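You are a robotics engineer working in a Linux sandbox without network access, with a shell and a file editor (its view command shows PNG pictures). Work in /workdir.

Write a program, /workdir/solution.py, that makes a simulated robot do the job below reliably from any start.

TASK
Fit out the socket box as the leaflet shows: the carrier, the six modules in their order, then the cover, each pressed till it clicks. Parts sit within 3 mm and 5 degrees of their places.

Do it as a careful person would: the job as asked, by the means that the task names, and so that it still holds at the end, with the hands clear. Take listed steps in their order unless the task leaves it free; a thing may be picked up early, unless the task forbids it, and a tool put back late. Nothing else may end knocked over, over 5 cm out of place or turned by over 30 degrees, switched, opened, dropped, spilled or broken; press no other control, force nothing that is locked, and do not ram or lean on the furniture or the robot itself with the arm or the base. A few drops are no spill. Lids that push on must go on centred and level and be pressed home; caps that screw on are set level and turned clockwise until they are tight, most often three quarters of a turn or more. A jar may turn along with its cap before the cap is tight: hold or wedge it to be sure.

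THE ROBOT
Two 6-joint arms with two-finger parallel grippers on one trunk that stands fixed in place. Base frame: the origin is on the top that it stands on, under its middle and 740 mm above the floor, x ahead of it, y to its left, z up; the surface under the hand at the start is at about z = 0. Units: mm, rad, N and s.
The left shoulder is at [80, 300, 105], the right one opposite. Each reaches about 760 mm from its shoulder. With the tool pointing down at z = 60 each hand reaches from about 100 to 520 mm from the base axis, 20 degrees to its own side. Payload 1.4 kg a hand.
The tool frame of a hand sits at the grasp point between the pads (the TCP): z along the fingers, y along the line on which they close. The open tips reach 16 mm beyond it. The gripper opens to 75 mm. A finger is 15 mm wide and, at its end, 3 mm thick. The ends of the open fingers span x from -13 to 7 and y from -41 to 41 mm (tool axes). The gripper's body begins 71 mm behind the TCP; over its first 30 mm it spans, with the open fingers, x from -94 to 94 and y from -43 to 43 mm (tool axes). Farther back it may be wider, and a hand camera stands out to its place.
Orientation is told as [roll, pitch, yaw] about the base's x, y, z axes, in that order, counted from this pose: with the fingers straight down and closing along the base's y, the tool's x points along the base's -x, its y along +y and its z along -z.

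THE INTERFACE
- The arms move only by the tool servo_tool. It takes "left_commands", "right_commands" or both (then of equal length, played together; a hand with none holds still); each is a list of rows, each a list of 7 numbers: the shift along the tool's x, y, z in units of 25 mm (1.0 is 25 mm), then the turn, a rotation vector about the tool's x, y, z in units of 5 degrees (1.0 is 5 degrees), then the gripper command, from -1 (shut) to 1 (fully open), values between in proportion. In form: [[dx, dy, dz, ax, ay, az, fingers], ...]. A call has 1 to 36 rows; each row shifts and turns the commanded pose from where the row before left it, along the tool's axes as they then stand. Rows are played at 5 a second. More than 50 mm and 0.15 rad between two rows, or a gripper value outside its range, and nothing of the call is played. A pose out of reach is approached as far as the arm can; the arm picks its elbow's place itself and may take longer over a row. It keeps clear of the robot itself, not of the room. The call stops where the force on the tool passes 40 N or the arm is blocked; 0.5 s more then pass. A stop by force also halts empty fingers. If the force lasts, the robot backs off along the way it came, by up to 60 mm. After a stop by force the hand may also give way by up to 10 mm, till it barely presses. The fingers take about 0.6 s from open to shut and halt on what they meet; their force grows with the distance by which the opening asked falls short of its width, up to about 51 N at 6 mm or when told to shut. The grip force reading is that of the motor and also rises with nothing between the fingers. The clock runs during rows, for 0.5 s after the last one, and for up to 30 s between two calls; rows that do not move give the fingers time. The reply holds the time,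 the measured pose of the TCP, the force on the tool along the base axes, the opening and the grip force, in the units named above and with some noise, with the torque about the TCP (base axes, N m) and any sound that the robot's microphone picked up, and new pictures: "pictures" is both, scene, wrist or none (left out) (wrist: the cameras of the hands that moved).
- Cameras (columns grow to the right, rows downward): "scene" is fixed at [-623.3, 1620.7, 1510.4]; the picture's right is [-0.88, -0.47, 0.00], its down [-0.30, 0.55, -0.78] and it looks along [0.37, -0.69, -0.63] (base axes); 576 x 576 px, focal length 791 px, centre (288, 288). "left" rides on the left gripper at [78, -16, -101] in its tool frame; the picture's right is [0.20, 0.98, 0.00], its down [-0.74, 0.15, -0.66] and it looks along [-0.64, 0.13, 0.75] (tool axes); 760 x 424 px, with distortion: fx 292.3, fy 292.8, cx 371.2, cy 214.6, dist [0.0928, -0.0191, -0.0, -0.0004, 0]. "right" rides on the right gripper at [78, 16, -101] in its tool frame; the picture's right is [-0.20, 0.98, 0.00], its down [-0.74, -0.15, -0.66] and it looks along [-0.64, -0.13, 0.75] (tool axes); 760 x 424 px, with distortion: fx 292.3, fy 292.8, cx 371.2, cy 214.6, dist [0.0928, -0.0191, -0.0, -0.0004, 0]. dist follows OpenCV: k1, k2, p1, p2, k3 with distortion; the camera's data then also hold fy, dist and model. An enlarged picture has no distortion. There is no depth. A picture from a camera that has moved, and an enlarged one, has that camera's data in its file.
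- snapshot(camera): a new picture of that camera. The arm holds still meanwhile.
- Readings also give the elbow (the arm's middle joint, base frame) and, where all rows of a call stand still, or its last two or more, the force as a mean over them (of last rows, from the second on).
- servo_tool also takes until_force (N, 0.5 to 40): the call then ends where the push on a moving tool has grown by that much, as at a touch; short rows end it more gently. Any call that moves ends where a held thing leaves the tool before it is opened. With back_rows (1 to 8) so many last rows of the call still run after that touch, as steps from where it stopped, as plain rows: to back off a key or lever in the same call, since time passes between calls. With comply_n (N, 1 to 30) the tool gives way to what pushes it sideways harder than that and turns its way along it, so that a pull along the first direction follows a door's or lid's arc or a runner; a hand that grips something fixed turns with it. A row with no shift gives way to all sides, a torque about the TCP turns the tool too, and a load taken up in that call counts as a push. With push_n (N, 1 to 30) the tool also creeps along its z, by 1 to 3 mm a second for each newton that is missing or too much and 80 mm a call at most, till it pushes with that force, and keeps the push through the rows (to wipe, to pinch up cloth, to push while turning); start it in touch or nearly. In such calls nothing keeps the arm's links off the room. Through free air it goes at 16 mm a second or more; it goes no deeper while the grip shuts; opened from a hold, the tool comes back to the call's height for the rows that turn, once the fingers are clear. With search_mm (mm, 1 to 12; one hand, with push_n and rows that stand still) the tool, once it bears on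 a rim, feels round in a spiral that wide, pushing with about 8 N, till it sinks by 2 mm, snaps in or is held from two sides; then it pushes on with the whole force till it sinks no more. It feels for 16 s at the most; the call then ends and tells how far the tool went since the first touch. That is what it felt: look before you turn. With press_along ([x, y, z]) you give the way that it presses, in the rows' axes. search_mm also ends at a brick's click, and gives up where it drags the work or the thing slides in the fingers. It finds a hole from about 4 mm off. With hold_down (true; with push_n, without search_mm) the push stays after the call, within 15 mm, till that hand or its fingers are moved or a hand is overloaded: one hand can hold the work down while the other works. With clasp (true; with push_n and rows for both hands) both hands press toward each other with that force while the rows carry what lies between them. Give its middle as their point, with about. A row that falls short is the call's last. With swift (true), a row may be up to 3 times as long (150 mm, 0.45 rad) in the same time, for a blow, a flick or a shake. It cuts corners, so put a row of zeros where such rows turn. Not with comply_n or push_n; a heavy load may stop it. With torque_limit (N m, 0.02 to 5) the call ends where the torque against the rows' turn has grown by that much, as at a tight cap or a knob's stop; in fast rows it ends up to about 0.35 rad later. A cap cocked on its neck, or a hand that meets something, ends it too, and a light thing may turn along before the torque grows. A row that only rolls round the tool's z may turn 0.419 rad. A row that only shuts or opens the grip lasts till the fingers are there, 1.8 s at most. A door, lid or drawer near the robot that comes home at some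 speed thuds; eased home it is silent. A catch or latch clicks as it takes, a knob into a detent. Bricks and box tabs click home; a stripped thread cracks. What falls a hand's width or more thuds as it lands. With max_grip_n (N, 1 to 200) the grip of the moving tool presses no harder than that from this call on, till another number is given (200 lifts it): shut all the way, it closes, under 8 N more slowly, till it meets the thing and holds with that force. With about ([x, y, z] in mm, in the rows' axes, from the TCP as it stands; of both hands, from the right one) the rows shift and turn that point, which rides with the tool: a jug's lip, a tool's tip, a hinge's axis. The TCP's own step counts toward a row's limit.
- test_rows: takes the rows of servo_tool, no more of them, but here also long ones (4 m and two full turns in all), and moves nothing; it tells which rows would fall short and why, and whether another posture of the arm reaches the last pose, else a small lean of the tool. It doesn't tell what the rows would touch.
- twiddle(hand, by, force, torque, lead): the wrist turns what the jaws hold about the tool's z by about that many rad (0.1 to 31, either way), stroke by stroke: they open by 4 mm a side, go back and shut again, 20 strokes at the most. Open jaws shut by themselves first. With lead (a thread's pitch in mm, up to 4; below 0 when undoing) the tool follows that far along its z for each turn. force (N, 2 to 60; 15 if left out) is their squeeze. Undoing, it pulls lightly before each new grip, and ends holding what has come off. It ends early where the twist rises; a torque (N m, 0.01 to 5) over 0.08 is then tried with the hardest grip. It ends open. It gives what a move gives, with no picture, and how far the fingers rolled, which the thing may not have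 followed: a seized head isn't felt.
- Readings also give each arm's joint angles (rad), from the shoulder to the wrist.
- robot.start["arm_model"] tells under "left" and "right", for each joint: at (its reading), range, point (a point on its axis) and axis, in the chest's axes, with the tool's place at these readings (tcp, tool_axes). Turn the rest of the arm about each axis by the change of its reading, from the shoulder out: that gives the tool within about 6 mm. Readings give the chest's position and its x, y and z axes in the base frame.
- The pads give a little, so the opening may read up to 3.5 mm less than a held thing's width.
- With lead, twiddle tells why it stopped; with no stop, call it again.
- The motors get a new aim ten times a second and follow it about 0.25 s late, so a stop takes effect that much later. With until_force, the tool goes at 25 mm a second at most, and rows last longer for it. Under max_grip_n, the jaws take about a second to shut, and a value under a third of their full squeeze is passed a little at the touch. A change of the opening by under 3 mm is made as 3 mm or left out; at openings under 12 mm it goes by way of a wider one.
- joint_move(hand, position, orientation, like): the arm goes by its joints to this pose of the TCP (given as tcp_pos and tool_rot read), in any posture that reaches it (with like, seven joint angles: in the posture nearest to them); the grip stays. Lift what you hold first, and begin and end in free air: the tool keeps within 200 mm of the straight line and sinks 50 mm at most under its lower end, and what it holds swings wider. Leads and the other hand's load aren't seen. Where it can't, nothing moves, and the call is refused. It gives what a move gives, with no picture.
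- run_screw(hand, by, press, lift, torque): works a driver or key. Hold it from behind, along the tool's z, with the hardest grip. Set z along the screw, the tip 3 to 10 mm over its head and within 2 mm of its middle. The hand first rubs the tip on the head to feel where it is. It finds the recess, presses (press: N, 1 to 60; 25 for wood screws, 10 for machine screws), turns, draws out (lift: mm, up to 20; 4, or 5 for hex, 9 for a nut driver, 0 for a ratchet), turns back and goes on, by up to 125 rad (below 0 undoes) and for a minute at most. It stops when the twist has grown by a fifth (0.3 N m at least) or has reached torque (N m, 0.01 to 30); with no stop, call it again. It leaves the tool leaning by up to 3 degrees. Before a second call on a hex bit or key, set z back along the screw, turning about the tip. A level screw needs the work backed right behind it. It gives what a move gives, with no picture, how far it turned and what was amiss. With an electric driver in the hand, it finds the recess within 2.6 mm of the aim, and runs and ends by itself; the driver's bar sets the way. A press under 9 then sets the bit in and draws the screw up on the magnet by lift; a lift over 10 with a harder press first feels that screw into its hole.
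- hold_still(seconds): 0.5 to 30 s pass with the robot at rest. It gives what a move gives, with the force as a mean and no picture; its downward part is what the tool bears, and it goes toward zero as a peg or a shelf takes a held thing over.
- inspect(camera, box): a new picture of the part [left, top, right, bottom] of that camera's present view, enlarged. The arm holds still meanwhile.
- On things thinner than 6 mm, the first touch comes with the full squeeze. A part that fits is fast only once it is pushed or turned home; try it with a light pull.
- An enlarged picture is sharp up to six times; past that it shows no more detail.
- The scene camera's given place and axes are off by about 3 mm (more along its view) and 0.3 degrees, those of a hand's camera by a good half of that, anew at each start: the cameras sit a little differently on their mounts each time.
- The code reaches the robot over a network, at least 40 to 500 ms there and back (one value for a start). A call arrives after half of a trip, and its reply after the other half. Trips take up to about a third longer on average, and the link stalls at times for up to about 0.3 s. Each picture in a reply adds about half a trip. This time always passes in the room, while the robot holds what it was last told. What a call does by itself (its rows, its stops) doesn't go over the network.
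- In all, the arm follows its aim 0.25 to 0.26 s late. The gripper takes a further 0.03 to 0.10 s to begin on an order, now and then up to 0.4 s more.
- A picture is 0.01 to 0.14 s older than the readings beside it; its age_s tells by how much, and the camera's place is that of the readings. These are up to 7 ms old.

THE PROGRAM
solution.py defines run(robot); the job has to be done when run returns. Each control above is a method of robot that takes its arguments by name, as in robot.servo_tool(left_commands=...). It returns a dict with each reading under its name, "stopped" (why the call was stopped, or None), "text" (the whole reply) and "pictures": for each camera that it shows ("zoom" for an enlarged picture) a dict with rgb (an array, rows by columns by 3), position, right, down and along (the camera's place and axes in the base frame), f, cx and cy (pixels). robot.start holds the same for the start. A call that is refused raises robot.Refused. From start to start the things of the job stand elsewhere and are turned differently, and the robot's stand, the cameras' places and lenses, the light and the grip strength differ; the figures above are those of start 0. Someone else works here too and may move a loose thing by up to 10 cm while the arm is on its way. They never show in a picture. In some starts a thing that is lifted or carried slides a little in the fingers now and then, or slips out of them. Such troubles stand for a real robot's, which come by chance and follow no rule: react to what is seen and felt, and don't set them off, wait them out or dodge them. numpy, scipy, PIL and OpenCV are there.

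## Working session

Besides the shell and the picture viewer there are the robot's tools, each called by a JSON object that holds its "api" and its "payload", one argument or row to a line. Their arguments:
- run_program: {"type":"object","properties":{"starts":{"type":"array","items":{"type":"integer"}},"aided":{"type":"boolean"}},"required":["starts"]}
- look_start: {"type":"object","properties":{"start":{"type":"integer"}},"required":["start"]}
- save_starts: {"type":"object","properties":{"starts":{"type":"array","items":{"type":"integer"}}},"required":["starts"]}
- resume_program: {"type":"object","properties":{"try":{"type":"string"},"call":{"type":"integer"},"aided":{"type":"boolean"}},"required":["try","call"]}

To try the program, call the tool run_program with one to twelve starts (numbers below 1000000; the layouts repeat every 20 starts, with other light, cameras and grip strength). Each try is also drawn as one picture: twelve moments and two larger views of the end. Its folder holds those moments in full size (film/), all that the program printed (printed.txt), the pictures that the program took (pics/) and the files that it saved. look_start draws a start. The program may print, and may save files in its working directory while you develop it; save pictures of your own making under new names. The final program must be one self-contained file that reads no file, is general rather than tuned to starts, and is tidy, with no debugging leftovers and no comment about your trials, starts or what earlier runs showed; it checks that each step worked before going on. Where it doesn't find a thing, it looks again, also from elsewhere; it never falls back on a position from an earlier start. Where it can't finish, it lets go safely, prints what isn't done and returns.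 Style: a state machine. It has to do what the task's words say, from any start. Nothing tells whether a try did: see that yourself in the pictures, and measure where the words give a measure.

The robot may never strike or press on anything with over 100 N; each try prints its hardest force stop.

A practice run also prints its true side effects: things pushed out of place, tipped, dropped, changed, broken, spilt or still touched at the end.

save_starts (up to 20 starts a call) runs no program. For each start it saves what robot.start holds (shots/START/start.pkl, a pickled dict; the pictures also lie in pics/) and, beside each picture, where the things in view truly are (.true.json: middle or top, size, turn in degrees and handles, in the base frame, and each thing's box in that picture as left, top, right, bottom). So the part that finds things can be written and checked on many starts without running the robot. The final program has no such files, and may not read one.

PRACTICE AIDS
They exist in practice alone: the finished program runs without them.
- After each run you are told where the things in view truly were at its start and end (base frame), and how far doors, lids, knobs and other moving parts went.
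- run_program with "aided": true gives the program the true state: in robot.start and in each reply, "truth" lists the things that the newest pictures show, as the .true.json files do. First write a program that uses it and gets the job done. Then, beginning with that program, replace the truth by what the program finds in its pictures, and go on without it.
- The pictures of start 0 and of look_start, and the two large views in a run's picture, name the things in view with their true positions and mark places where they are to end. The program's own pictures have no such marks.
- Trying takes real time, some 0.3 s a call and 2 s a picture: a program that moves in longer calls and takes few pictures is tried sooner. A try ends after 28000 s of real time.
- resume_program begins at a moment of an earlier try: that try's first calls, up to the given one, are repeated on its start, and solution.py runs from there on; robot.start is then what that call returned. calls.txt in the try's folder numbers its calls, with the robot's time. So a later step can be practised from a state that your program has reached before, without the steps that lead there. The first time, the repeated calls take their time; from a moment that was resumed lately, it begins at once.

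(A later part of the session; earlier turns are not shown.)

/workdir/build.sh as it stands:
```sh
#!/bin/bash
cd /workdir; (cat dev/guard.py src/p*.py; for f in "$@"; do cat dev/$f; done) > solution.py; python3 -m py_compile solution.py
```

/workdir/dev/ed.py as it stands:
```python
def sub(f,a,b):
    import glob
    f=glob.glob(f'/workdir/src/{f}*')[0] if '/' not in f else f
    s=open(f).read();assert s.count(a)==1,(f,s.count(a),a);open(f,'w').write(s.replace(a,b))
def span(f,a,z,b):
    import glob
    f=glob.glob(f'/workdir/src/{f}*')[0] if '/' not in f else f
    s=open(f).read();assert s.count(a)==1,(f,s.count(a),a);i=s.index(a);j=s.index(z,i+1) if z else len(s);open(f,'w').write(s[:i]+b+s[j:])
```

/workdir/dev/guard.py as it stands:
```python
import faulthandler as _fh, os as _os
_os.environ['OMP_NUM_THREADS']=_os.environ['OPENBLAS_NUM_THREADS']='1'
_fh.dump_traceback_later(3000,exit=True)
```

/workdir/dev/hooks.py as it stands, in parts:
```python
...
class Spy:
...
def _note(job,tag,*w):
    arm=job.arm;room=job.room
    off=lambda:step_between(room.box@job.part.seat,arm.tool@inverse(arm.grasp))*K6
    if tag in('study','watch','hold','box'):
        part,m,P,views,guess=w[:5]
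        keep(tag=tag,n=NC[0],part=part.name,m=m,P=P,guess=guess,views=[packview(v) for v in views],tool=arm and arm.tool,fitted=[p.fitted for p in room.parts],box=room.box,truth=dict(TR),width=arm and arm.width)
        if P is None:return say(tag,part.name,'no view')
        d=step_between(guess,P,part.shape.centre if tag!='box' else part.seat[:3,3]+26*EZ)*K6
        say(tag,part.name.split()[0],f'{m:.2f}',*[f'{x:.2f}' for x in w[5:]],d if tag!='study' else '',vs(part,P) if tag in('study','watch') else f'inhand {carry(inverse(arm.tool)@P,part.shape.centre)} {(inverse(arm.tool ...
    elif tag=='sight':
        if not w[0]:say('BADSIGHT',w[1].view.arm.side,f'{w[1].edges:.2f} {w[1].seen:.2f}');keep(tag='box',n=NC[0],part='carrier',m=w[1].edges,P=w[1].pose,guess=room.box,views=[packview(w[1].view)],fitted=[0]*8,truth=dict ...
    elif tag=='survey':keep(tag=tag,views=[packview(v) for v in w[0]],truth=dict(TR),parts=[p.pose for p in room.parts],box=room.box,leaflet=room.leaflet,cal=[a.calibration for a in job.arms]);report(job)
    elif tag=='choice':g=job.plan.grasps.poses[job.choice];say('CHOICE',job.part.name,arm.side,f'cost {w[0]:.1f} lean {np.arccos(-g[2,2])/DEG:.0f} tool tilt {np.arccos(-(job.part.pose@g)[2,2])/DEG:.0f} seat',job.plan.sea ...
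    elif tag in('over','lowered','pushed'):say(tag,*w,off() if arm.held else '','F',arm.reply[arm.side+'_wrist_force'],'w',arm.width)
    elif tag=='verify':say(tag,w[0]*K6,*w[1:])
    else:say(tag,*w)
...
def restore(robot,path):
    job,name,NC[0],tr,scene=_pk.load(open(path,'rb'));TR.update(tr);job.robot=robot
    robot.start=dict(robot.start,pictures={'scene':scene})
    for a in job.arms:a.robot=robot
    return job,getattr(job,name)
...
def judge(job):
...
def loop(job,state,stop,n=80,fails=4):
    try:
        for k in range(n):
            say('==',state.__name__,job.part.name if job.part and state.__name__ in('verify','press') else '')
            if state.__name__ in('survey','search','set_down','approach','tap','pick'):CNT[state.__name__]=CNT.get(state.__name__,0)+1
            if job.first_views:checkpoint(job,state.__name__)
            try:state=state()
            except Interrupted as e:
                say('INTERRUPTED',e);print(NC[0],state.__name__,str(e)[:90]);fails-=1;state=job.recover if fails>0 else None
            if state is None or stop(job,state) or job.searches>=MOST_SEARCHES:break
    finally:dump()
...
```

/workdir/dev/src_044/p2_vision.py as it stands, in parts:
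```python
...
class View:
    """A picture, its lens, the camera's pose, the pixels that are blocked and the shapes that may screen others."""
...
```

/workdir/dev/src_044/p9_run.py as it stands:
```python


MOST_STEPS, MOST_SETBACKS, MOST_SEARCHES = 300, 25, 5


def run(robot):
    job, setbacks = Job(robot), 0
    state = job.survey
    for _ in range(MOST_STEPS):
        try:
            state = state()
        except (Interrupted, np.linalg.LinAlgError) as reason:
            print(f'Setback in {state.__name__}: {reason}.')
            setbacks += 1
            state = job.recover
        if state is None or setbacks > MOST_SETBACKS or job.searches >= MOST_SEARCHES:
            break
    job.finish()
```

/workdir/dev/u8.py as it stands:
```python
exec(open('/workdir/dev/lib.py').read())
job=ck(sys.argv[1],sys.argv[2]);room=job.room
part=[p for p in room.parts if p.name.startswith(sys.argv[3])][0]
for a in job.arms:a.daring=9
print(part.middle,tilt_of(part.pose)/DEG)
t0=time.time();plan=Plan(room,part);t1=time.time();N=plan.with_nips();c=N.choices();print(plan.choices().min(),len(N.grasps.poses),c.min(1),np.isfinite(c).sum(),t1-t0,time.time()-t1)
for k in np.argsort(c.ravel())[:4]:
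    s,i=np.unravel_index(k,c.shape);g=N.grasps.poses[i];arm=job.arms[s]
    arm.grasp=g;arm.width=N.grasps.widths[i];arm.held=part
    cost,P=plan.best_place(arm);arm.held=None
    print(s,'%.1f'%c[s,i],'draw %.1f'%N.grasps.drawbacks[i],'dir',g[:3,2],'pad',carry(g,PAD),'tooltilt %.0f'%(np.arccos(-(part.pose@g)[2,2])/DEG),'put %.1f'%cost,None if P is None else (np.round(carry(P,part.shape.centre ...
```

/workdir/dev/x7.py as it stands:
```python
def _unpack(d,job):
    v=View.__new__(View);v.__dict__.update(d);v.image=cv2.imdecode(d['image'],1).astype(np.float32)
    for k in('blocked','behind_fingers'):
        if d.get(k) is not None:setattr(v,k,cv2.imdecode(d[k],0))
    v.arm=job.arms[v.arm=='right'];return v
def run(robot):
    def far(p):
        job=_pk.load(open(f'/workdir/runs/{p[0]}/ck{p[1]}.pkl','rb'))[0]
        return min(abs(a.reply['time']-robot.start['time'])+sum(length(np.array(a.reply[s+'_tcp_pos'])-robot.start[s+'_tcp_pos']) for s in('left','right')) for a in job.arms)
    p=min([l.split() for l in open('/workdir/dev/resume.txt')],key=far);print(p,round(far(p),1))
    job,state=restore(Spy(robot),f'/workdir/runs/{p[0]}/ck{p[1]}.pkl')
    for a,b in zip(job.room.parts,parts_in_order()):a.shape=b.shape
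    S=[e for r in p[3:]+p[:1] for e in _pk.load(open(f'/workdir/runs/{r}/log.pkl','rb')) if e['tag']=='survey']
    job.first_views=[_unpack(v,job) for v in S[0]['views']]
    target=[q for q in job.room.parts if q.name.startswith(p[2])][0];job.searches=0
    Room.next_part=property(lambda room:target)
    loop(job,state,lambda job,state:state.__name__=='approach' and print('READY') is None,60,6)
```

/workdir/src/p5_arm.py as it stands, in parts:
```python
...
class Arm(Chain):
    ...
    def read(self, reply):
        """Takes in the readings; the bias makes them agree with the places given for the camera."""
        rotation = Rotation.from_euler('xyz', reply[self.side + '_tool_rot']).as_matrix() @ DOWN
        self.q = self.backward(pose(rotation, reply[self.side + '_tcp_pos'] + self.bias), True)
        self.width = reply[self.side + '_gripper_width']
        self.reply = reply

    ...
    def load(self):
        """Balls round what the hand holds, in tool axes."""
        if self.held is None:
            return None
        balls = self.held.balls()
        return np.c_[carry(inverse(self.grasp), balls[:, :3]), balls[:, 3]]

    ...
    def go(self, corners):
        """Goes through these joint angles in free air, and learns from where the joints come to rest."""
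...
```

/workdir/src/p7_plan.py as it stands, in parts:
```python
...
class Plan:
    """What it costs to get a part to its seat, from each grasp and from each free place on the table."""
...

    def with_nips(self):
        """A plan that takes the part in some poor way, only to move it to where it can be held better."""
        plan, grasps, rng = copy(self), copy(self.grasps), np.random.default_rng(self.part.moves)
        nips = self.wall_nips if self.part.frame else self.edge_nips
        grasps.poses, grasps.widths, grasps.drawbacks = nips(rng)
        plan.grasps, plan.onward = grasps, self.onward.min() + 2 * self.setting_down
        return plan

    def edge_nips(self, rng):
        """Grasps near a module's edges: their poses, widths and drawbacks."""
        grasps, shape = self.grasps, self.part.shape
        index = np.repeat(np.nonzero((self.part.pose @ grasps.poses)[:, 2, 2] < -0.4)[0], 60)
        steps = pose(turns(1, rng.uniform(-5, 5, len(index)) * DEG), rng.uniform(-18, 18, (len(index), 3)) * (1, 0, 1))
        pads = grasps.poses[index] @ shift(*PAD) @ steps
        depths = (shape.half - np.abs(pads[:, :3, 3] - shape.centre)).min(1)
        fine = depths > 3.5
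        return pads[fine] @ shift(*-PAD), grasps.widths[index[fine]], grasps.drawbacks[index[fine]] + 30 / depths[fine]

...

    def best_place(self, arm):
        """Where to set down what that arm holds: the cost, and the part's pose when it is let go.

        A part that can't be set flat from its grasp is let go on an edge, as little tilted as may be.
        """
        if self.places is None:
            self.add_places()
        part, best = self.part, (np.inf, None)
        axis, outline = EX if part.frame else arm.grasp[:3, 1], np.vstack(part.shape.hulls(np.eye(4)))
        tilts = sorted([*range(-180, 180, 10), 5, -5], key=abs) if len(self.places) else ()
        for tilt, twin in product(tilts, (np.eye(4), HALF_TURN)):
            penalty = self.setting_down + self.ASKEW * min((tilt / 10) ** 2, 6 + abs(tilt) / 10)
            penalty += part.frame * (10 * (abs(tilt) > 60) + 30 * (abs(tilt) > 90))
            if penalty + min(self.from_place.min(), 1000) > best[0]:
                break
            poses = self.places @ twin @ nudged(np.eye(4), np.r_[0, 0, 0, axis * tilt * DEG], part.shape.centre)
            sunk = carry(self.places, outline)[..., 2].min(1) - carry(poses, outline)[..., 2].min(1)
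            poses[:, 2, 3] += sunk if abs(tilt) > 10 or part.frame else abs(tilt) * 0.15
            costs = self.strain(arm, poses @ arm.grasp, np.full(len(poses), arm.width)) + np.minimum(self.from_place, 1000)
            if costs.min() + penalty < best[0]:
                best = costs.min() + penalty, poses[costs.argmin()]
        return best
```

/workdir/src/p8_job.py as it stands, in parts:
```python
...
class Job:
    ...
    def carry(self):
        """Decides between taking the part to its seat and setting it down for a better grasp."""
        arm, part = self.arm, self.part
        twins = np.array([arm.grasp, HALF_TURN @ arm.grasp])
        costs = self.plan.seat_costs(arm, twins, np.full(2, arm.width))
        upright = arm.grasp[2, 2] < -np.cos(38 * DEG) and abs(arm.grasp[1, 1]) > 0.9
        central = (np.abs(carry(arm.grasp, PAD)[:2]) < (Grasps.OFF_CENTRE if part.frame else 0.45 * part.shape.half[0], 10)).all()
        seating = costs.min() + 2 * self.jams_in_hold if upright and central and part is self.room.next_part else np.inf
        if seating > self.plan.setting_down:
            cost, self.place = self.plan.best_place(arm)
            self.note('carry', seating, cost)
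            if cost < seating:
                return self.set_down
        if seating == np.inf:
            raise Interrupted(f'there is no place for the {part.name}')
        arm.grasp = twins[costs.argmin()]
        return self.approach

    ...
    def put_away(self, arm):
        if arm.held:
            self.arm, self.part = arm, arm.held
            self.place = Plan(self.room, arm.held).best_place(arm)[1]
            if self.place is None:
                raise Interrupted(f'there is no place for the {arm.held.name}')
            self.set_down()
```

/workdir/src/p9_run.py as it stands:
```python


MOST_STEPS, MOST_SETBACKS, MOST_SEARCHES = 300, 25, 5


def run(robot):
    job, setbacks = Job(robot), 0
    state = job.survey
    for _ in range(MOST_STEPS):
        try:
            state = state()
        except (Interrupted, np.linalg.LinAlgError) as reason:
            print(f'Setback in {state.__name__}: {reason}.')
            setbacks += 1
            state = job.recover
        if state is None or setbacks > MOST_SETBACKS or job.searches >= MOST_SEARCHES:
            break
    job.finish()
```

```bash
cd /workdir && python3 - <<'EOF'
exec(open('/workdir/dev/ed.py').read())
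span('p7',"    def with_nips(","    def edge_nips(",'''    def with_nips(self):
        """A plan that takes the part in some poor way, only to move it to where it can be held better."""
        plan, grasps, rng = copy(self), copy(self.grasps), np.random.default_rng(self.part.moves)
        nips = self.wall_nips if self.part.frame else self.edge_nips
        grasps.poses, grasps.widths, grasps.drawbacks = nips(rng)
        plan.grasps = grasps
        picks = plan.picks()
        plan.onward = np.full(picks.shape, np.inf)
        for index in np.argsort(picks + rng.uniform(0, 8, picks.shape), axis=None)[:min(30, np.isfinite(picks).sum())]:
            side, k = np.unravel_index(index, picks.shape)
            plan.onward[side, k] = self.best_place(self.room.arms[side], grasps.poses[k], grasps.widths[k])[0]
        return plan

''')
sub('p7','''    def best_place(self, arm):
        """Where to set down what that arm holds: the cost, and the part's pose when it is let go.''','''    def best_place(self, arm, grasp, width):
        """Where that arm can set the part down from that grasp: the cost, and the part's pose when it is let go.''')
sub('p7',"else arm.grasp[:3, 1], np","else grasp[:3, 1], np")
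sub('p7',"poses @ arm.grasp, np.full(len(poses), arm.width))","poses @ grasp, np.full(len(poses), width))")
sub('p8',"self.plan.best_place(arm)","self.plan.best_place(arm, arm.grasp, arm.width)")
sub('p8',"Plan(self.room, arm.held).best_place(arm)[1]","Plan(self.room, arm.held).best_place(arm, arm.grasp, arm.width)[1]")
s=open('/workdir/dev/u8.py').read()
s=s.replace("    arm.grasp=g;arm.width=N.grasps.widths[i];arm.held=part\n","").replace("best_place(arm);arm.held=None","best_place(arm,g,N.grasps.widths[i])").replace("[:4]:","[:2]:")
open('/workdir/dev/u8.py','w').write(s)
s=open('/workdir/dev/hooks.py').read()
s=s.replace("if np.ndim(job.plan.onward) else","if len(job.plan.grasps.poses)==len(job.plan.grasps.seats) else")
open('/workdir/dev/hooks.py','w').write(s)
EOF
for n in 252 280 323 358; do python3 dev/u8.py 047_start17 $n carrier; done
```

```text
[393.45 -32.93   7.02] 178.00036304346858
inf 665 [150.23 147.23] 30 0.1505744457244873 3.3805809020996094
1 147.2 draw 59.2 dir [0.   0.35 0.94] pad [-95.3   -7.95   6.02] tooltilt 22 put 86.3 (array([140., -80.,  22.]), 140, 19)
1 147.4 draw 62.2 dir [ 0.02 -0.    1.  ] pad [-10.13  23.7    5.28] tooltilt 2 put 84.3 (array([390., -60.,  24.]), 130, 50)
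[128.82 -81.96   7.08] 179.22879088739762
inf 711 [146.46 144.66] 30 0.15160751342773438 3.22560453414917
1 144.7 draw 55.3 dir [0.   0.49 0.87] pad [-95.3    6.19   5.25] tooltilt 30 put 84.6 (array([140., 120.,  27.]), 110, 41)
0 146.5 draw 58.4 dir [-0.   -0.4   0.92] pad [95.3  -3.99  5.03] tooltilt 23 put 85.0 (array([140.,  20.,  24.]), 130, 26)
[154.96  18.09   7.92] 176.84657547100625
inf 660 [ 81.42 146.54] 30 0.13448429107666016 2.665492057800293
0 81.4 draw 33.3 dir [0.   0.72 0.69] pad [95.3  -9.75  5.28] tooltilt 43 put 46.7 (array([140., 120.,  26.]), 90, 44)
0 82.8 draw 28.1 dir [0.   0.78 0.62] pad [95.3   0.82  5.66] tooltilt 48 put 50.0 (array([140.,  70.,  26.]), 90, 38)
[142.97  72.46  25.48] 89.43435575904412
inf 1133 [45.67 44.71] 30 0.14071202278137207 1.4638898372650146
1 44.7 draw 13.6 dir [0.41 0.91 0.  ] pad [-13.77 -20.7    7.  ] tooltilt 24 put 31.0 (array([140., 120.,  20.]), 40, 54)
1 44.9 draw 13.9 dir [0.43 0.91 0.  ] pad [-19.37 -20.7    7.  ] tooltilt 25 put 30.8 (array([140., 120.,  20.]), 40, 54)
```

```bash
cd /workdir && python3 - <<'EOF'
exec(open('/workdir/dev/ed.py').read())
sub('p7',"""            plan.onward[side, k] = self.best_place(self.room.arms[side], grasps.poses[k], grasps.widths[k])[0]
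""","""            plan.onward[side, k] = self.setting_down + self.best_place(self.room.arms[side], grasps.poses[k], grasps.widths[k])[0]
""")
EOF
sed -i 's/is None,60,6)/is None,90,12)/' dev/x7.py; ./build.sh hooks.py x7.py
cat > dev/sum.sh <<'EOF'
#!/bin/bash
grep -E "CHOICE|study|INTERR|carry " /workdir/runs/$1/log.txt | grep -v "== " | cut -c1-125
EOF
chmod +x dev/sum.sh
```

```text
(no output)
```

{"api": "resume_program", "payload": {
  "try": "046_start17",
  "call": 213,
  "aided": true
}}

```text
start 17: the program ran to its end; ended at 1435 s after 408 calls; force stops 0; side effects: ss carrier is still touched; picture: runs/048_start17/film.png
truly, at the start (base frame, mm): socket box middle [262.0, -22.0, 29.0], turned -95.0 degrees; carrier frame middle [326.0, 217.0, 16.0], turned 169.0 degrees; white power socket middle [400.0, -391.0, 28.0], turned -139.0 degrees; black rocker module middle [226.0, -246.0, 19.0], turned -169.0 degrees; yellow charger module middle [311.0, -394.0, 20.0], turned -111.0 degrees; green pilot light middle [353.0, -218.0, 20.0], turned 9.0 degrees; blue dimmer module middle [425.0, -255.0, 20.0], turned 97.0 degrees; red power socket middle [212.0, -314.0, 24.0], turned 172.0 degrees; cover frame middle [423.0, 299.0, 19.0], turned 178.0 degrees; socket cover board middle [327.0, 309.0, 5.0], turned -95.0 degrees; socket module board middle [330.0, -320.0, 5.0], turned -90.0 degrees; socket strip leaflet middle [570.0, -47.0, 133.0], turned -90.0 degrees
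truly, at the end (base frame, mm): socket box middle [262.0, -22.0, 29.0], turned -95.0 degrees; carrier frame middle [364.0, -64.0, 47.0], turned -100.0 degrees; white power socket middle [400.0, -391.0, 28.0], turned -139.0 degrees; black rocker module middle [226.0, -246.0, 19.0], turned -169.0 degrees; yellow charger module middle [311.0, -394.0, 20.0], turned -111.0 degrees; green pilot light middle [353.0, -218.0, 20.0], turned 9.0 degrees; blue dimmer module middle [425.0, -255.0, 20.0], turned 97.0 degrees; red power socket middle [212.0, -314.0, 24.0], turned 172.0 degrees; cover frame middle [423.0, 299.0, 19.0], turned 178.0 degrees; socket strip leaflet middle [570.0, -47.0, 133.0], turned -90.0 degrees; socket module board middle [330.0, -320.0, 5.0], turned -90.0 degrees; socket cover board middle [327.0, 309.0, 5.0], turned -95.0 degrees
['046_start17', '213', 'carrier'] 0.6
277 set_down the carrier is not as it was
320 set_down the carrier is not as it was
384 set_down the carrier is not as it was
418 set_down the carrier is not as it was
458 set_down the carrier is not as it was
505 set_down the carrier is not as it was
519 pick the carrier is not as it was
604 pick the carrier is not as it was
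READY
```

{"api": "resume_program", "payload": {
  "try": "046_start3",
  "call": 259,
  "aided": true
}}

```text
start 3: the program ran to its end; ended at 956 s after 164 calls; force stops 0; side effects: ss cover is still touched; picture: runs/049_start3/film.png
truly, at the start (base frame, mm): socket box middle [278.0, -32.0, 29.0], turned 2.0 degrees; carrier frame middle [267.0, 339.0, 16.0], turned 109.0 degrees; white power socket middle [383.0, -428.0, 26.0], turned 147.0 degrees; black rocker module middle [381.0, -213.0, 20.0], turned 38.0 degrees; yellow charger module middle [293.0, -399.0, 20.0], turned -20.0 degrees; green pilot light middle [431.0, -276.0, 17.0], turned 2.0 degrees; blue dimmer module middle [432.0, -343.0, 17.0], turned 2.0 degrees; red power socket middle [332.0, -317.0, 28.0], turned 106.0 degrees; cover frame middle [437.0, 319.0, 19.0], turned -140.0 degrees; socket cover board middle [341.0, 296.0, 5.0], turned -90.0 degrees; socket module board middle [320.0, -309.0, 5.0], turned -88.0 degrees; socket strip leaflet middle [570.0, -30.0, 133.0], turned -90.0 degrees
truly, at the end (base frame, mm): socket box middle [278.0, -32.0, 29.0], turned 2.0 degrees; carrier frame middle [267.0, 339.0, 16.0], turned 109.0 degrees; white power socket middle [383.0, -428.0, 26.0], turned 147.0 degrees; black rocker module middle [381.0, -213.0, 20.0], turned 38.0 degrees; yellow charger module middle [293.0, -399.0, 20.0], turned -20.0 degrees; green pilot light middle [431.0, -276.0, 17.0], turned 2.0 degrees; blue dimmer module middle [432.0, -343.0, 17.0], turned 2.0 degrees; red power socket middle [332.0, -317.0, 28.0], turned 106.0 degrees; cover frame middle [291.0, 114.0, 52.0], turned -17.0 degrees; socket cover board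 middle [341.0, 296.0, 5.0], turned -90.0 degrees; socket module board middle [320.0, -309.0, 5.0], turned -88.0 degrees; socket strip leaflet middle [570.0, -30.0, 133.0], turned -90.0 degrees; grille filter board middle [300.0, 150.0, -310.0], turned -90.0 degrees
['046_start3', '259', 'cover'] 0.7
330 set_down the cover is not as it was
341 pick the cover is not as it was
405 set_down the cover is not as it was
READY
```

{"api": "resume_program", "payload": {
  "try": "046_start9",
  "call": 147,
  "aided": true
}}

```text
start 9: the program ran to its end; ended at 1464 s after 434 calls; force stops 0; side effects: none; picture: runs/050_start9/film.png
truly, at the start (base frame, mm): socket box middle [293.0, 83.0, 29.0], turned -93.0 degrees; carrier frame middle [161.0, 301.0, 13.0], turned -91.0 degrees; white power socket middle [365.0, -318.0, 28.0], turned 166.0 degrees; black rocker module middle [271.0, -116.0, 20.0], turned 102.0 degrees; yellow charger module middle [380.0, -192.0, 20.0], turned 37.0 degrees; green pilot light middle [269.0, -213.0, 20.0], turned 85.0 degrees; blue dimmer module middle [180.0, -108.0, 17.0], turned 177.0 degrees; red power socket middle [190.0, -186.0, 28.0], turned 178.0 degrees; cover frame middle [394.0, 423.0, 18.0], turned -23.0 degrees; socket module board middle [286.0, -212.0, 5.0], turned -93.0 degrees; socket cover board middle [275.0, 377.0, 5.0], turned -92.0 degrees; socket strip leaflet middle [525.0, 77.0, 133.0], turned -92.0 degrees
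truly, at the end (base frame, mm): socket box middle [294.0, 82.0, 29.0], turned -93.0 degrees; carrier frame middle [159.0, 33.0, 7.0], turned -65.0 degrees; white power socket middle [365.0, -318.0, 28.0], turned 166.0 degrees; black rocker module middle [271.0, -116.0, 20.0], turned 102.0 degrees; yellow charger module middle [380.0, -192.0, 20.0], turned 37.0 degrees; green pilot light middle [269.0, -213.0, 20.0], turned 85.0 degrees; blue dimmer module middle [180.0, -108.0, 17.0], turned 177.0 degrees; red power socket middle [190.0, -186.0, 28.0], turned 178.0 degrees; cover frame middle [394.0, 423.0, 18.0], turned -23.0 degrees; socket module board middle [286.0, -212.0, 5.0], turned -93.0 degrees; socket strip leaflet middle [525.0, 77.0, 133.0], turned -92.0 degrees; socket cover board middle [275.0, 377.0, 5.0], turned -92.0 degrees
['046_start9', '147', 'carrier'] 0.8
218 set_down the arm is in its own way
259 pick the fingers did not close on the carrier
305 set_down the carrier is not as it was
347 set_down the carrier is not as it was
359 pick the carrier is not as it was
402 pick the arm is in its own way
434 set_down the carrier is not as it was
453 pick the arm is in its own way
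489 set_down the arm is in its own way
530 pick the carrier is not as it was
542 pick the carrier is not as it was
581 pick the carrier is not as it was
```

{"api": "resume_program", "payload": {
  "try": "046_start14",
  "call": 136,
  "aided": true
}}

```text
start 14: the program ran to its end; ended at 689 s after 168 calls; force stops 0; side effects: ss cover is still touched; picture: runs/051_start14/film.png
truly, at the start (base frame, mm): socket box middle [211.0, 62.0, 29.0], turned -34.0 degrees; carrier frame middle [209.0, 408.0, 16.0], turned -88.0 degrees; white power socket middle [300.0, -309.0, 28.0], turned -106.0 degrees; black rocker module middle [274.0, -142.0, 20.0], turned 13.0 degrees; yellow charger module middle [216.0, -342.0, 18.0], turned -88.0 degrees; green pilot light middle [381.0, -182.0, 20.0], turned -23.0 degrees; blue dimmer module middle [383.0, -257.0, 20.0], turned -69.0 degrees; red power socket middle [211.0, -218.0, 28.0], turned -129.0 degrees; cover frame middle [366.0, 434.0, 19.0], turned -20.0 degrees; socket module board middle [284.0, -226.0, 5.0], turned -88.0 degrees; socket cover board middle [264.0, 381.0, 5.0], turned -85.0 degrees; socket strip leaflet middle [527.0, 72.0, 133.0], turned -88.0 degrees
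truly, at the end (base frame, mm): socket box middle [210.0, 56.0, 29.0], turned -37.0 degrees; carrier frame middle [209.0, 408.0, 16.0], turned -88.0 degrees; white power socket middle [300.0, -309.0, 28.0], turned -106.0 degrees; black rocker module middle [274.0, -142.0, 20.0], turned 13.0 degrees; yellow charger module middle [216.0, -342.0, 18.0], turned -88.0 degrees; red power socket middle [211.0, -218.0, 28.0], turned -129.0 degrees; cover frame middle [226.0, 212.0, 59.0], turned -8.0 degrees; socket cover board middle [264.0, 382.0, 5.0], turned -85.0 degrees; socket strip leaflet middle [527.0, 72.0, 133.0], turned -88.0 degrees; socket module board middle [284.0, -226.0, 5.0], turned -88.0 degrees
['046_start14', '136', 'cover'] 0.8
217 pick the cover is not as it was
279 set_down the cover is not as it was
READY
```

```bash
cd /workdir; for r in 048_start17 050_start9; do echo $r; dev/sum.sh $r | grep -v "study.* 0\.[0-3]" | sed 's/seat (.NIP., array//; s/INTERRUPTED/!/' | cut -c1-105; done
```

```text
048_start17
[252 22] CHOICE carrier right cost 151.7 lean 164 tool tilt 16 ([ 9.9, 23.7,  6. ]))
[267 23] carry inf 84.4903540089412
[277 24] ! the carrier is not as it was
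[282 41] CHOICE carrier left cost 151.2 lean 164 tool tilt 18 ([95.3, -8.9,  5.3]))
[303 43] carry inf 85.02888944669247
[320 45] ! the carrier is not as it was
[328 59] study carrier 0.57  [ 0.4  1.2 -1.4] tilt 178/180 yaw 0
[328 62] CHOICE carrier right cost 139.0 lean 139 tool tilt 39 ([95.3, -9.7,  5.1]))
[336 66] CHOICE carrier right cost 148.6 lean 150 tool tilt 22 ([-95.3,  -7.2,   7.8]))
[339 70] CHOICE carrier left cost 150.8 lean 152 tool tilt 29 ([-95.3, -11.9,   5.9]))
[346 75] CHOICE carrier right cost 120.3 lean 133 tool tilt 46 ([95.3,  1.3,  6.9]))
[353 79] CHOICE carrier right cost 131.4 lean 133 tool tilt 47 ([95.3,  6.1,  6.1]))
[356 83] CHOICE carrier right cost 141.6 lean 139 tool tilt 42 ([95.3, -9.7,  5.1]))
[372 84] carry inf 83.31645417542852
[384 85] ! the carrier is not as it was
[390 99] study carrier 0.58  [-0.9  3.5  1.6] tilt 179/180 yaw -0
[390 103] CHOICE carrier left cost 157.6 lean 177 tool tilt 3 ([ 12.8, -23.7,   5.2]))
[407 104] carry inf 87.39988860361564
[418 105] ! the carrier is not as it was
[425 121] study carrier 0.60  [-0.9  1.5 -1.4] tilt 174/180 yaw 0
[425 124] CHOICE carrier left cost 153.8 lean 146 tool tilt 40 ([95.3, -2.7,  5.5]))
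[430 129] CHOICE carrier left cost 162.1 lean 162 tool tilt 20 ([-95.3,   5.4,   5.1]))
[442 131] carry inf 89.46178493384548
[458 133] ! the carrier is not as it was
[464 148] study carrier 0.56  [-0.9  1.4 -1.9] tilt 176/180 yaw -0
[464 151] CHOICE carrier right cost 152.6 lean 137 tool tilt 47 ([-95.3, -12.1,   6.1]))
[471 155] CHOICE carrier right cost 149.6 lean 133 tool tilt 48 ([-95.3,  -3.4,   5.5]))
[490 156] carry inf 92.59841927286324
[505 157] ! the carrier is not as it was
[511 172] study carrier 0.43  [-9.3 -1.3 16.7] tilt 118/180 yaw -0
[511 174] CHOICE carrier left cost 71.0 lean 90 tool tilt 32 ([ 5. , 20.7,  7. ]))
[519 175] ! the carrier is not as it was
[527 189] study carrier 0.63  [-0.9 -0.9 -0.1] tilt 177/180 yaw -0
[527 193] CHOICE carrier right cost 143.7 lean 136 tool tilt 47 ([95.3, 10. ,  5.9]))
[531 197] CHOICE carrier right cost 115.4 lean 135 tool tilt 46 ([-95.3,  -1. ,   5.3]))
[547 199] carry inf 61.22002740640437
[562 202] CHOICE carrier left cost 77.1 lean 90 tool tilt 21 ([  4.5, -20.7,   7. ]))
[571 205] CHOICE carrier left cost 76.7 lean 90 tool tilt 8 ([  0.4, -20.7,   7. ]))
[578 208] CHOICE carrier left cost 78.2 lean 90 tool tilt 1 ([ -2.5, -20.7,   7. ]))
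[589 209] carry inf 43.12520475336725
[599 212] CHOICE carrier right cost 55.0 lean 44 tool tilt 5 ([95.3,  3. ,  8.4]))
[604 213] ! the carrier is not as it was
[609 225] study carrier 0.79  [-0.4  1.   1.6] tilt 1/0 yaw -0
[609 225] CHOICE carrier right cost 0.8 lean 0 tool tilt 1 seat 0.4067083105490492
050_start9
[188 25] study carrier 0.54  [-1.   0.9 -0.5] tilt 158/162 yaw -0
[193 39] study carrier 0.57  [-1.7  0.8  0.5] tilt 162/162 yaw -0
[193 42] CHOICE carrier left cost 85.9 lean 123 tool tilt 54 ([-95.3,  -3.4,   8.1]))
[205 43] carry inf 53.40294012586128
[218 44] ! the arm is in its own way
[219 45] CHOICE carrier right cost 46.3 lean 90 tool tilt 21 ([ 7.3, 20.7,  7. ]))
[230 49] CHOICE carrier left cost 46.5 lean 90 tool tilt 15 ([-0.4, 20.7,  7. ]))
[242 52] CHOICE carrier right cost 46.9 lean 90 tool tilt 20 ([ 3. , 20.7,  7. ]))
[259 53] ! the fingers did not close on the carrier
[269 69] study carrier 0.63  [-2.  -1.4  1.7] tilt 176/180 yaw -0
[269 73] CHOICE carrier left cost 129.7 lean 143 tool tilt 33 ([-95.3,  -6.1,   5.3]))
[273 78] CHOICE carrier right cost 136.0 lean 146 tool tilt 33 ([95.3,  9.1,  5.9]))
[294 80] carry inf 80.32460738798449
[305 81] ! the carrier is not as it was
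[312 96] study carrier 0.57  [-2.8 -0.1 -1.4] tilt 174/180 yaw -0
[312 100] CHOICE carrier right cost 128.3 lean 139 tool tilt 35 ([95.3, -9.7,  5.1]))
[318 104] CHOICE carrier right cost 132.4 lean 141 tool tilt 38 ([95.3,  1.3,  5. ]))
[337 105] carry inf 85.46604244097716
[347 106] ! the carrier is not as it was
[353 121] study carrier 0.64  [-2.7 -1.4 -2. ] tilt 176/180 yaw 0
[353 124] CHOICE carrier right cost 164.3 lean 179 tool tilt 5 ([-75.2,  23.7,   5.3]))
[359 125] ! the carrier is not as it was
[367 140] study carrier 0.66  [-1.5 -1.4 -2.5] tilt 177/180 yaw 0
[367 144] CHOICE carrier right cost 143.4 lean 143 tool tilt 40 ([-95.3, -11.2,   5.1]))
[374 146] CHOICE carrier right cost 167.0 lean 169 tool tilt 11 ([-95.3,  -6.5,   5.2]))
[377 150] CHOICE carrier left cost 158.5 lean 160 tool tilt 19 ([95.3, -4.8,  5.1]))
[402 152] ! the arm is in its own way
[404 156] CHOICE carrier right cost 142.9 lean 142 tool tilt 39 ([-95.3,   2.1,   5.5]))
[424 158] carry inf 87.79421239456408
[434 159] ! the carrier is not as it was
[440 173] study carrier 0.63  [-3.1 -3.   0.4] tilt 173/180 yaw -0
[440 177] CHOICE carrier right cost 133.6 lean 136 tool tilt 37 ([95.3,  3.3,  5.2]))
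[446 182] CHOICE carrier left cost 133.9 lean 136 tool tilt 47 ([-95.3,  -7.8,   5.6]))
[453 183] ! the arm is in its own way
[455 187] CHOICE carrier left cost 130.3 lean 134 tool tilt 46 ([-95.3,   2. ,   5.1]))
[476 189] carry inf 85.5725023725473
[489 189] ! the arm is in its own way
[490 191] CHOICE carrier right cost 63.9 lean 90 tool tilt 26 ([-2.6, 20.7,  7. ]))
[505 195] CHOICE carrier left cost 64.8 lean 90 tool tilt 25 ([-19.4,  20.7,   7. ]))
[511 199] CHOICE carrier right cost 65.1 lean 90 tool tilt 19 ([ 7.9, 20.7,  7. ]))
[524 204] CHOICE carrier left cost 65.9 lean 90 tool tilt 30 ([-19.4,  20.7,   7. ]))
[530 205] ! the carrier is not as it was
[537 219] study carrier 0.58  [-8.8 -2.3  4.6] tilt 110/90 yaw 1
[537 222] CHOICE carrier right cost 66.1 lean 90 tool tilt 32 ([14.6, 20.7,  7. ]))
[542 222] ! the carrier is not as it was
[552 239] study carrier 0.67  [-1.3 -0.8  0.5] tilt 90/90 yaw 0
[552 241] CHOICE carrier left cost 65.0 lean 90 tool tilt 25 ([-19.4,  20.7,   7. ]))
[566 243] carry inf 35.500618132201474
[577 247] CHOICE carrier left cost 39.8 lean 22 tool tilt 40 ([72. , 23.7,  8.5]))
[581 247] ! the carrier is not as it was
```

```bash
cd /workdir && sed -i 's/^MOST_STEPS, MOST_SETBACKS, MOST_SEARCHES = .*/MOST_STEPS, MOST_SETBACKS, MOST_SEARCHES = 400, 35, 5/' src/p9_run.py && cat dev/x3.py dev/x4.py && ./build.sh hooks.py x3.py
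```

```text
def run(robot):
    job=Job(Spy(robot));loop(job,job.survey,lambda job,state:False,200,10);job.finish();judge(job)
def run(robot):
    spy=Spy(robot);job=Job(spy);rng=np.random.default_rng(int(abs(robot.start['left_tcp_pos'][0])*1000+abs(robot.start['right_tcp_pos'][1])*7777));cur=['']
    todo={p.name:rng.choice(['pick','go','go','go','none','none','none','none']) for p in job.room.parts}
    skip={p.name:rng.choice([0,0,1]) for p in job.room.parts}
    base=spy.__getattr__('servo_tool')
    def servo_tool(**k):
        key=[x for x in k if x.endswith('_commands')][0];arm=job.arms[key[0]=='r'];rows=k[key]
        if arm.held and len(rows)>6 and todo[arm.held.name]=={'approach':'go','set_down':'go'}.get(cur[0],cur[0]):
            name=arm.held.name
            if skip[name] and cur[0]=='set_down':return base(**k)
            todo[name]='none';n=rng.integers(3,min(len(rows),20)+1)
            o=base(**{key:rows[:n]+[[0]*6+[min(1,2*(arm.width+12)/75-1)]]*3+[[0]*6+[-1]]*4});o['stopped']='DEV DROP '+name+f" from {np.round(o[arm.side+'_tcp_pos'])}"
            robot.snapshot(camera='scene');NC[0]+=1
            return o
        return base(**k)
    spy.servo_tool=servo_tool
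    def stop(job,state):cur[0]=state.__name__
    loop(job,job.survey,stop,300,22);job.finish();judge(job)
```

{"api": "run_program", "payload": {
  "starts": [157,160],
  "aided": true
}}

```text
start 157: the program ran to its end; ended at 1262 s after 626 calls; force stops 0; side effects: none; picture: runs/052_start157/film.png
truly, at the start (base frame, mm): socket box middle [262.0, -22.0, 29.0], turned -95.0 degrees; carrier frame middle [326.0, 217.0, 16.0], turned 169.0 degrees; white power socket middle [400.0, -391.0, 28.0], turned -139.0 degrees; black rocker module middle [226.0, -246.0, 19.0], turned -169.0 degrees; yellow charger module middle [311.0, -394.0, 20.0], turned -111.0 degrees; green pilot light middle [353.0, -218.0, 20.0], turned 9.0 degrees; blue dimmer module middle [425.0, -255.0, 20.0], turned 97.0 degrees; red power socket middle [212.0, -314.0, 24.0], turned 172.0 degrees; cover frame middle [423.0, 299.0, 19.0], turned 178.0 degrees; socket cover board middle [327.0, 309.0, 5.0], turned -95.0 degrees; socket module board middle [330.0, -320.0, 5.0], turned -90.0 degrees; socket strip leaflet middle [570.0, -47.0, 133.0], turned -90.0 degrees
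truly, at the end (base frame, mm): socket box middle [262.0, -22.0, 29.0], turned -95.0 degrees; carrier frame middle [262.0, -22.0, 59.0], turned 85.0 degrees; white power socket middle [268.0, 48.0, 61.0], turned -95.0 degrees; black rocker module middle [265.0, 13.0, 63.0], turned -95.0 degrees; yellow charger module middle [263.0, -10.0, 61.0], turned -95.0 degrees; green pilot light middle [261.0, -34.0, 62.0], turned -95.0 degrees; blue dimmer module middle [259.0, -57.0, 64.0], turned -95.0 degrees; red power socket middle [256.0, -92.0, 61.0], turned -95.0 degrees; cover frame middle [262.0, -22.0, 68.0], turned 85.0 degrees; socket module board middle [330.0, -320.0, 5.0], turned -90.0 degrees; socket cover board middle [327.0, 309.0, 5.0], turned -95.0 degrees
All parts are fitted.
JUDGE ok 11111111 states {'survey': 1, 'pick': 16, 'approach': 8, 'set_down': 6}

start 160: the program ran to its end; ended at 1365 s after 795 calls; force stops 0; side effects: none; picture: runs/052_start160/film.png
truly, at the start (base frame, mm): socket box middle [244.0, 71.0, 29.0], turned -44.0 degrees; carrier frame middle [175.0, 425.0, 16.0], turned -20.0 degrees; white power socket middle [302.0, -226.0, 28.0], turned 18.0 degrees; black rocker module middle [367.0, -287.0, 20.0], turned -16.0 degrees; yellow charger module middle [267.0, -337.0, 20.0], turned -159.0 degrees; green pilot light middle [383.0, -189.0, 20.0], turned 91.0 degrees; blue dimmer module middle [173.0, -153.0, 17.0], turned -180.0 degrees; red power socket middle [173.0, -259.0, 25.0], turned -178.0 degrees; cover frame middle [324.0, 377.0, 19.0], turned -94.0 degrees; socket module board middle [286.0, -246.0, 5.0], turned -90.0 degrees; socket cover board middle [272.0, 381.0, 5.0],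 turned -94.0 degrees; socket strip leaflet middle [518.0, 85.0, 133.0], turned -91.0 degrees
truly, at the end (base frame, mm): socket box middle [244.0, 71.0, 29.0], turned -44.0 degrees; carrier frame middle [244.0, 71.0, 59.0], turned -44.0 degrees; white power socket middle [193.0, 120.0, 61.0], turned -44.0 degrees; black rocker module middle [218.0, 96.0, 62.0], turned -44.0 degrees; yellow charger module middle [235.0, 79.0, 61.0], turned -43.0 degrees; green pilot light middle [252.0, 63.0, 62.0], turned -44.0 degrees; blue dimmer module middle [269.0, 47.0, 64.0], turned 137.0 degrees; red power socket middle [295.0, 23.0, 61.0], turned 137.0 degrees; cover frame middle [244.0, 71.0, 68.0], turned 137.0 degrees; socket cover board middle [272.0, 381.0, 5.0], turned -94.0 degrees; socket module board middle [286.0, -246.0, 5.0], turned -90.0 degrees
333 pick stopped in row 9 (right hand): the held thing left the tool; the commanded pose is now the
509 pick the red socket is not in the fingers
606 approach stopped in row 18 (left hand): the held thing left the tool; the commanded pose is now the
All parts are fitted.
JUDGE ok 11111111 states {'survey': 1, 'pick': 18, 'approach': 9, 'set_down': 7, 'search': 3}
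```

```bash
cd /workdir && head -3 runs/045_start157/calls.txt | cut -c1-200; grep -n "left the tool" runs/045_start157/calls.txt runs/045_start160/calls.txt | cut -c1-160; wc -l runs/045_start1{57,60}/calls.txt; ls runs/052_start157 | grep ck | tr -d 'ck.pl' | sort -n | head -3 | tr '\n' ' '; grep -E "CHOICE red|== verify|CHOICE cover" runs/052_start160/log.txt | cut -c1-80
```

```text
1 0.9 s joint_move
2 5.0 s servo_tool
3 6.0 s joint_move
  577 runs/045_start157/calls.txt
  639 runs/045_start160/calls.txt
 1216 total
134 147 153 [161 63] == verify carrier
[195 65] == verify white socket
[261 72] == verify black rocker
[319 78] == verify yellow charger
[436 93] == verify green pilot light
[489 100] == verify blue dimmer
[490 102] CHOICE red socket right cost 8.2 lean 40 tool tilt 20 seat inf
[556 109] CHOICE red socket right cost 18.2 lean 36 tool tilt 37 seat ('NIP', ar
[586 110] CHOICE red socket left cost 1.0 lean 10 tool tilt 10 seat 0.2794148627
[646 119] CHOICE red socket right cost 17.4 lean 140 tool tilt 40 seat inf
[672 123] CHOICE red socket left cost 7.0 lean 40 tool tilt 46 seat inf
[701 124] CHOICE red socket left cost 0.5 lean 10 tool tilt 11 seat 0.2794148627
[737 126] == verify red socket
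[738 127] CHOICE cover left cost 0.6 lean 0 tool tilt 1 seat 0.31740152866802096
[791 131] == verify cover
```

```bash
cd /workdir && sed -n '128,165p' runs/045_start157/calls.txt | awk '{printf "%s:%s ",$1,substr($4,1,4)}'; echo; sed -n '500,639p' runs/045_start160/calls.txt | awk '{printf "%s:%s ",$1,substr($4,1,4)}'; echo; ls runs/052_start160 | grep ck | tr -d 'ck.pl' | sort -n | tr '\n' ' '
```

```text
128:serv 129:serv 130:serv 131:serv 132:insp 133:join 134:serv 135:insp 136:serv 137:insp 138:insp 139:serv 140:insp 141:insp 142:serv 143:insp 144:insp 145:serv 146:serv 147:insp 148:insp 149:serv 150:serv 151:serv 152:serv 153:serv 154:serv 155:serv 156:serv 157:serv 158:insp 159:insp 160:serv 161:serv 162:serv 163:serv 164:serv 165:serv 
500:test 501:serv 502:serv 503:test 504:serv 505:insp 506:join 507:test 508:serv 509:insp 510:serv 511:test 512:serv 513:serv 514:serv 515:serv 516:insp 517:serv 518:serv 519:join 520:serv 521:serv 522:insp 523:serv 524:serv 525:insp 526:serv 527:serv 528:serv 529:serv 530:serv 531:serv 532:serv 533:insp 534:join 535:serv 536:insp 537:insp 538:serv 539:insp 540:serv 541:insp 542:serv 543:serv 544:serv 545:insp 546:serv 547:serv 548:serv 549:serv 550:serv 551:serv 552:serv 553:serv 554:serv 555:serv 556:serv 557:serv 558:insp 559:serv 560:serv 561:serv 562:serv 563:serv 564:serv 565:serv 566:serv 567:serv 568:serv 569:serv 570:serv 571:insp 572:serv 573:serv 574:join 575:serv 576:insp 577:insp 578:serv 579:join 580:serv 581:snap 582:serv 583:snap 584:serv 585:snap 586:serv 587:snap 588:serv 589:snap 590:serv 591:snap 592:serv 593:snap 594:serv 595:snap 596:serv 597:serv 598:join 599:serv 600:snap 601:serv 602:snap 603:serv 604:snap 605:serv 606:snap 607:serv 608:snap 609:serv 610:snap 611:serv 612:snap 613:serv 614:snap 615:serv 616:join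 617:serv 618:insp 619:serv 620:insp 621:serv 622:serv 623:insp 624:serv 625:serv 626:insp 627:serv 628:serv 629:serv 630:serv 631:serv 632:serv 633:serv 634:serv 635:insp 636:serv 637:serv 638:join 639:serv 
122 135 141 153 154 161 162 177 181 189 190 195 196 208 217 232 236 255 256 261 262 278 287 301 305 313 314 319 320 333 334 376 387 396 409 413 430 431 436 437 450 459 471 475 483 484 489 490 509 511 556 573 586 604 606 646 662 672 691 701 717 721 731 732 737 738 750 756 784 785 791 792 
```

```bash
cd /workdir && sed -n '165,200p' runs/045_start157/calls.txt | awk '{printf "%s:%s ",$1,substr($4,1,4)}'; echo
cat > dev/xa.py <<'EOF'
def _unpack(d,job):
    v=View.__new__(View);v.__dict__.update(d);v.image=cv2.imdecode(d['image'],1).astype(np.float32)
    for k in('blocked','behind_fingers'):
        if d.get(k) is not None:setattr(v,k,cv2.imdecode(d[k],0))
    v.arm=job.arms[v.arm=='right'];return v
def run(robot):
    p=('052_start157',134,'carrier') if robot.start['time']<700 else ('052_start160',490,'red')
    st=robot.start
    job,state=restore(Spy(robot),f'/workdir/runs/{p[0]}/ck{p[1]}.pkl')
    job.first_views=[_unpack(v,job) for v in [e for e in _pk.load(open(f'/workdir/runs/{p[0]}/log.pkl','rb')) if e['tag']=='survey'][0]['views']]
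    target=[q for q in job.room.parts if q.name.startswith(p[2])][0];target.pose=None;target.lifted=True
    for a in job.arms:a.read(st);a.aim=a.q;a.in_step=False;a.held=None;a.opening=0 if a.width<2 else a.width
    loop(job,job.recover,lambda job,state:target.fitted,90,12);judge(job)
EOF
./build.sh hooks.py xa.py; sed -n '579p' runs/045_start160/calls.txt;  sed -n '170p' runs/045_start157/calls.txt
```

```text
165:serv 166:serv 167:serv 168:serv 169:serv 170:serv 171:serv 172:serv 173:insp 174:insp 175:serv 176:serv 177:serv 178:serv 179:serv 180:serv 181:serv 182:serv 183:serv 184:serv 185:serv 186:serv 187:insp 188:insp 189:serv 190:join 191:serv 192:join 193:serv 194:serv 195:insp 196:serv 197:serv 198:insp 199:serv 200:serv 
579 1001.4 s joint_move
170 429.6 s servo_tool
```

```bash
cd /workdir && sed -n '200,250p' runs/045_start157/calls.txt | awk '{printf "%s:%s ",$1,substr($4,1,4)}'; echo; grep snapshot runs/045_start157/calls.txt | sed -n '17p'
```

```text
200:serv 201:serv 202:serv 203:serv 204:insp 205:join 206:serv 207:serv 208:join 209:serv 210:join 211:serv 212:snap 213:serv 214:snap 215:serv 216:snap 217:serv 218:snap 219:serv 220:snap 221:serv 222:snap 223:serv 224:snap 225:serv 226:snap 227:serv 228:join 229:serv 230:snap 231:serv 232:snap 233:serv 234:snap 235:serv 236:snap 237:serv 238:snap 239:serv 240:snap 241:serv 242:snap 243:serv 244:snap 245:serv 246:serv 247:insp 248:serv 249:insp 250:serv 
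212 509.8 s snapshot
```

{"api": "resume_program", "payload": {
  "try": "045_start157",
  "call": 209,
  "aided": true
}}

```text
start 157: the program ran to its end; ended at 1729 s after 511 calls; force stops 0; side effects: ss carrier is still touched; picture: runs/053_start157/film.png
truly, at the start (base frame, mm): socket box middle [262.0, -22.0, 29.0], turned -95.0 degrees; carrier frame middle [326.0, 217.0, 16.0], turned 169.0 degrees; white power socket middle [400.0, -391.0, 28.0], turned -139.0 degrees; black rocker module middle [226.0, -246.0, 19.0], turned -169.0 degrees; yellow charger module middle [311.0, -394.0, 20.0], turned -111.0 degrees; green pilot light middle [353.0, -218.0, 20.0], turned 9.0 degrees; blue dimmer module middle [425.0, -255.0, 20.0], turned 97.0 degrees; red power socket middle [212.0, -314.0, 24.0], turned 172.0 degrees; cover frame middle [423.0, 299.0, 19.0], turned 178.0 degrees; socket cover board middle [327.0, 309.0, 5.0], turned -95.0 degrees; socket module board middle [330.0, -320.0, 5.0], turned -90.0 degrees; socket strip leaflet middle [570.0, -47.0, 133.0], turned -90.0 degrees
truly, at the end (base frame, mm): socket box middle [261.0, -22.0, 29.0], turned -96.0 degrees; carrier frame middle [335.0, 20.0, 105.0], turned -96.0 degrees; white power socket middle [400.0, -391.0, 28.0], turned -139.0 degrees; black rocker module middle [226.0, -246.0, 19.0], turned -169.0 degrees; yellow charger module middle [311.0, -394.0, 20.0], turned -111.0 degrees; green pilot light middle [353.0, -218.0, 20.0], turned 9.0 degrees; blue dimmer module middle [425.0, -255.0, 20.0], turned 97.0 degrees; red power socket middle [212.0, -314.0, 24.0], turned 172.0 degrees; cover frame middle [423.0, 300.0, 19.0], turned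 178.0 degrees; socket strip leaflet middle [570.0, -47.0, 133.0], turned -90.0 degrees; socket module board middle [330.0, -320.0, 5.0], turned -90.0 degrees; socket cover board middle [327.0, 309.0, 5.0], turned -95.0 degrees
198 set_down the carrier is not as it was
236 set_down the carrier is not as it was
276 set_down the carrier is not as it was
303 set_down the arm is in its own way
315 set_down the carrier is not as it was
353 set_down the carrier is not as it was
392 set_down the carrier is not as it was
425 set_down the carrier is not as it was
488 set_down the arm is in its own way
507 set_down the carrier is not as it was
573 pick the fingers did not close on the carrier
JUDGE ['carrier [-49.5  69.2] 46.0 yaw 0.0 tilt 1', 'white socket [422.4 176.8] -33.0 yaw -43.0 tilt 0', 'black rocker [261.7 -11.4] -45.0 yaw -73.0 tilt 78', 'yellow charger [376.5  88.6] -35.0 yaw -15.0 tilt 85', 'green pilot light [173.6 112. ] -35.0 yaw -75.0 tilt 85', 'blue dimmer [179.3 187.5] -35.0 yaw 13.0 tilt 85', 'red socket [225.5 -18.2] -43.0 yaw 88.0 tilt 18', 'cover [-337.2  127.5] -49.0 yaw -86.0 tilt 0'] 00000000 states {'search': 3, 'pick': 14, 'set_down': 11, 'approach': 1}
```

{"api": "resume_program", "payload": {
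  "try": "045_start160",
  "call": 578,
  "aided": true
}}

```text
start 160: the program ran to its end; ended at 1264 s after 158 calls; force stops 0; side effects: none; picture: runs/054_start160/film.png
truly, at the start (base frame, mm): socket box middle [244.0, 71.0, 29.0], turned -44.0 degrees; carrier frame middle [175.0, 425.0, 16.0], turned -20.0 degrees; white power socket middle [302.0, -226.0, 28.0], turned 18.0 degrees; black rocker module middle [367.0, -287.0, 20.0], turned -16.0 degrees; yellow charger module middle [267.0, -337.0, 20.0], turned -159.0 degrees; green pilot light middle [383.0, -189.0, 20.0], turned 91.0 degrees; blue dimmer module middle [173.0, -153.0, 17.0], turned -180.0 degrees; red power socket middle [173.0, -259.0, 25.0], turned -178.0 degrees; cover frame middle [324.0, 377.0, 19.0], turned -94.0 degrees; socket module board middle [286.0, -246.0, 5.0], turned -90.0 degrees; socket cover board middle [272.0, 381.0, 5.0], turned -94.0 degrees; socket strip leaflet middle [518.0, 85.0, 133.0], turned -91.0 degrees
truly, at the end (base frame, mm): socket box middle [244.0, 71.0, 29.0], turned -44.0 degrees; carrier frame middle [244.0, 71.0, 59.0], turned -44.0 degrees; white power socket middle [193.0, 120.0, 61.0], turned 136.0 degrees; black rocker module middle [218.0, 96.0, 62.0], turned -44.0 degrees; yellow charger module middle [235.0, 79.0, 61.0], turned -44.0 degrees; green pilot light middle [252.0, 63.0, 62.0], turned -44.0 degrees; blue dimmer module middle [269.0, 47.0, 64.0], turned 137.0 degrees; red power socket middle [295.0, 23.0, 61.0], turned -44.0 degrees; cover frame middle [324.0, 377.0, 19.0], turned -94.0 degrees; socket strip leaflet middle [518.0, 85.0, 133.0], turned -91.0 degrees; socket module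 board middle [286.0, -246.0, 5.0], turned -90.0 degrees; socket cover board middle [272.0, 381.0, 5.0], turned -94.0 degrees
JUDGE ['cover [-155.   275.7] -49.0 yaw -50.0 tilt 0'] 11111110 states {'search': 1, 'pick': 4, 'set_down': 3, 'approach': 1}
```

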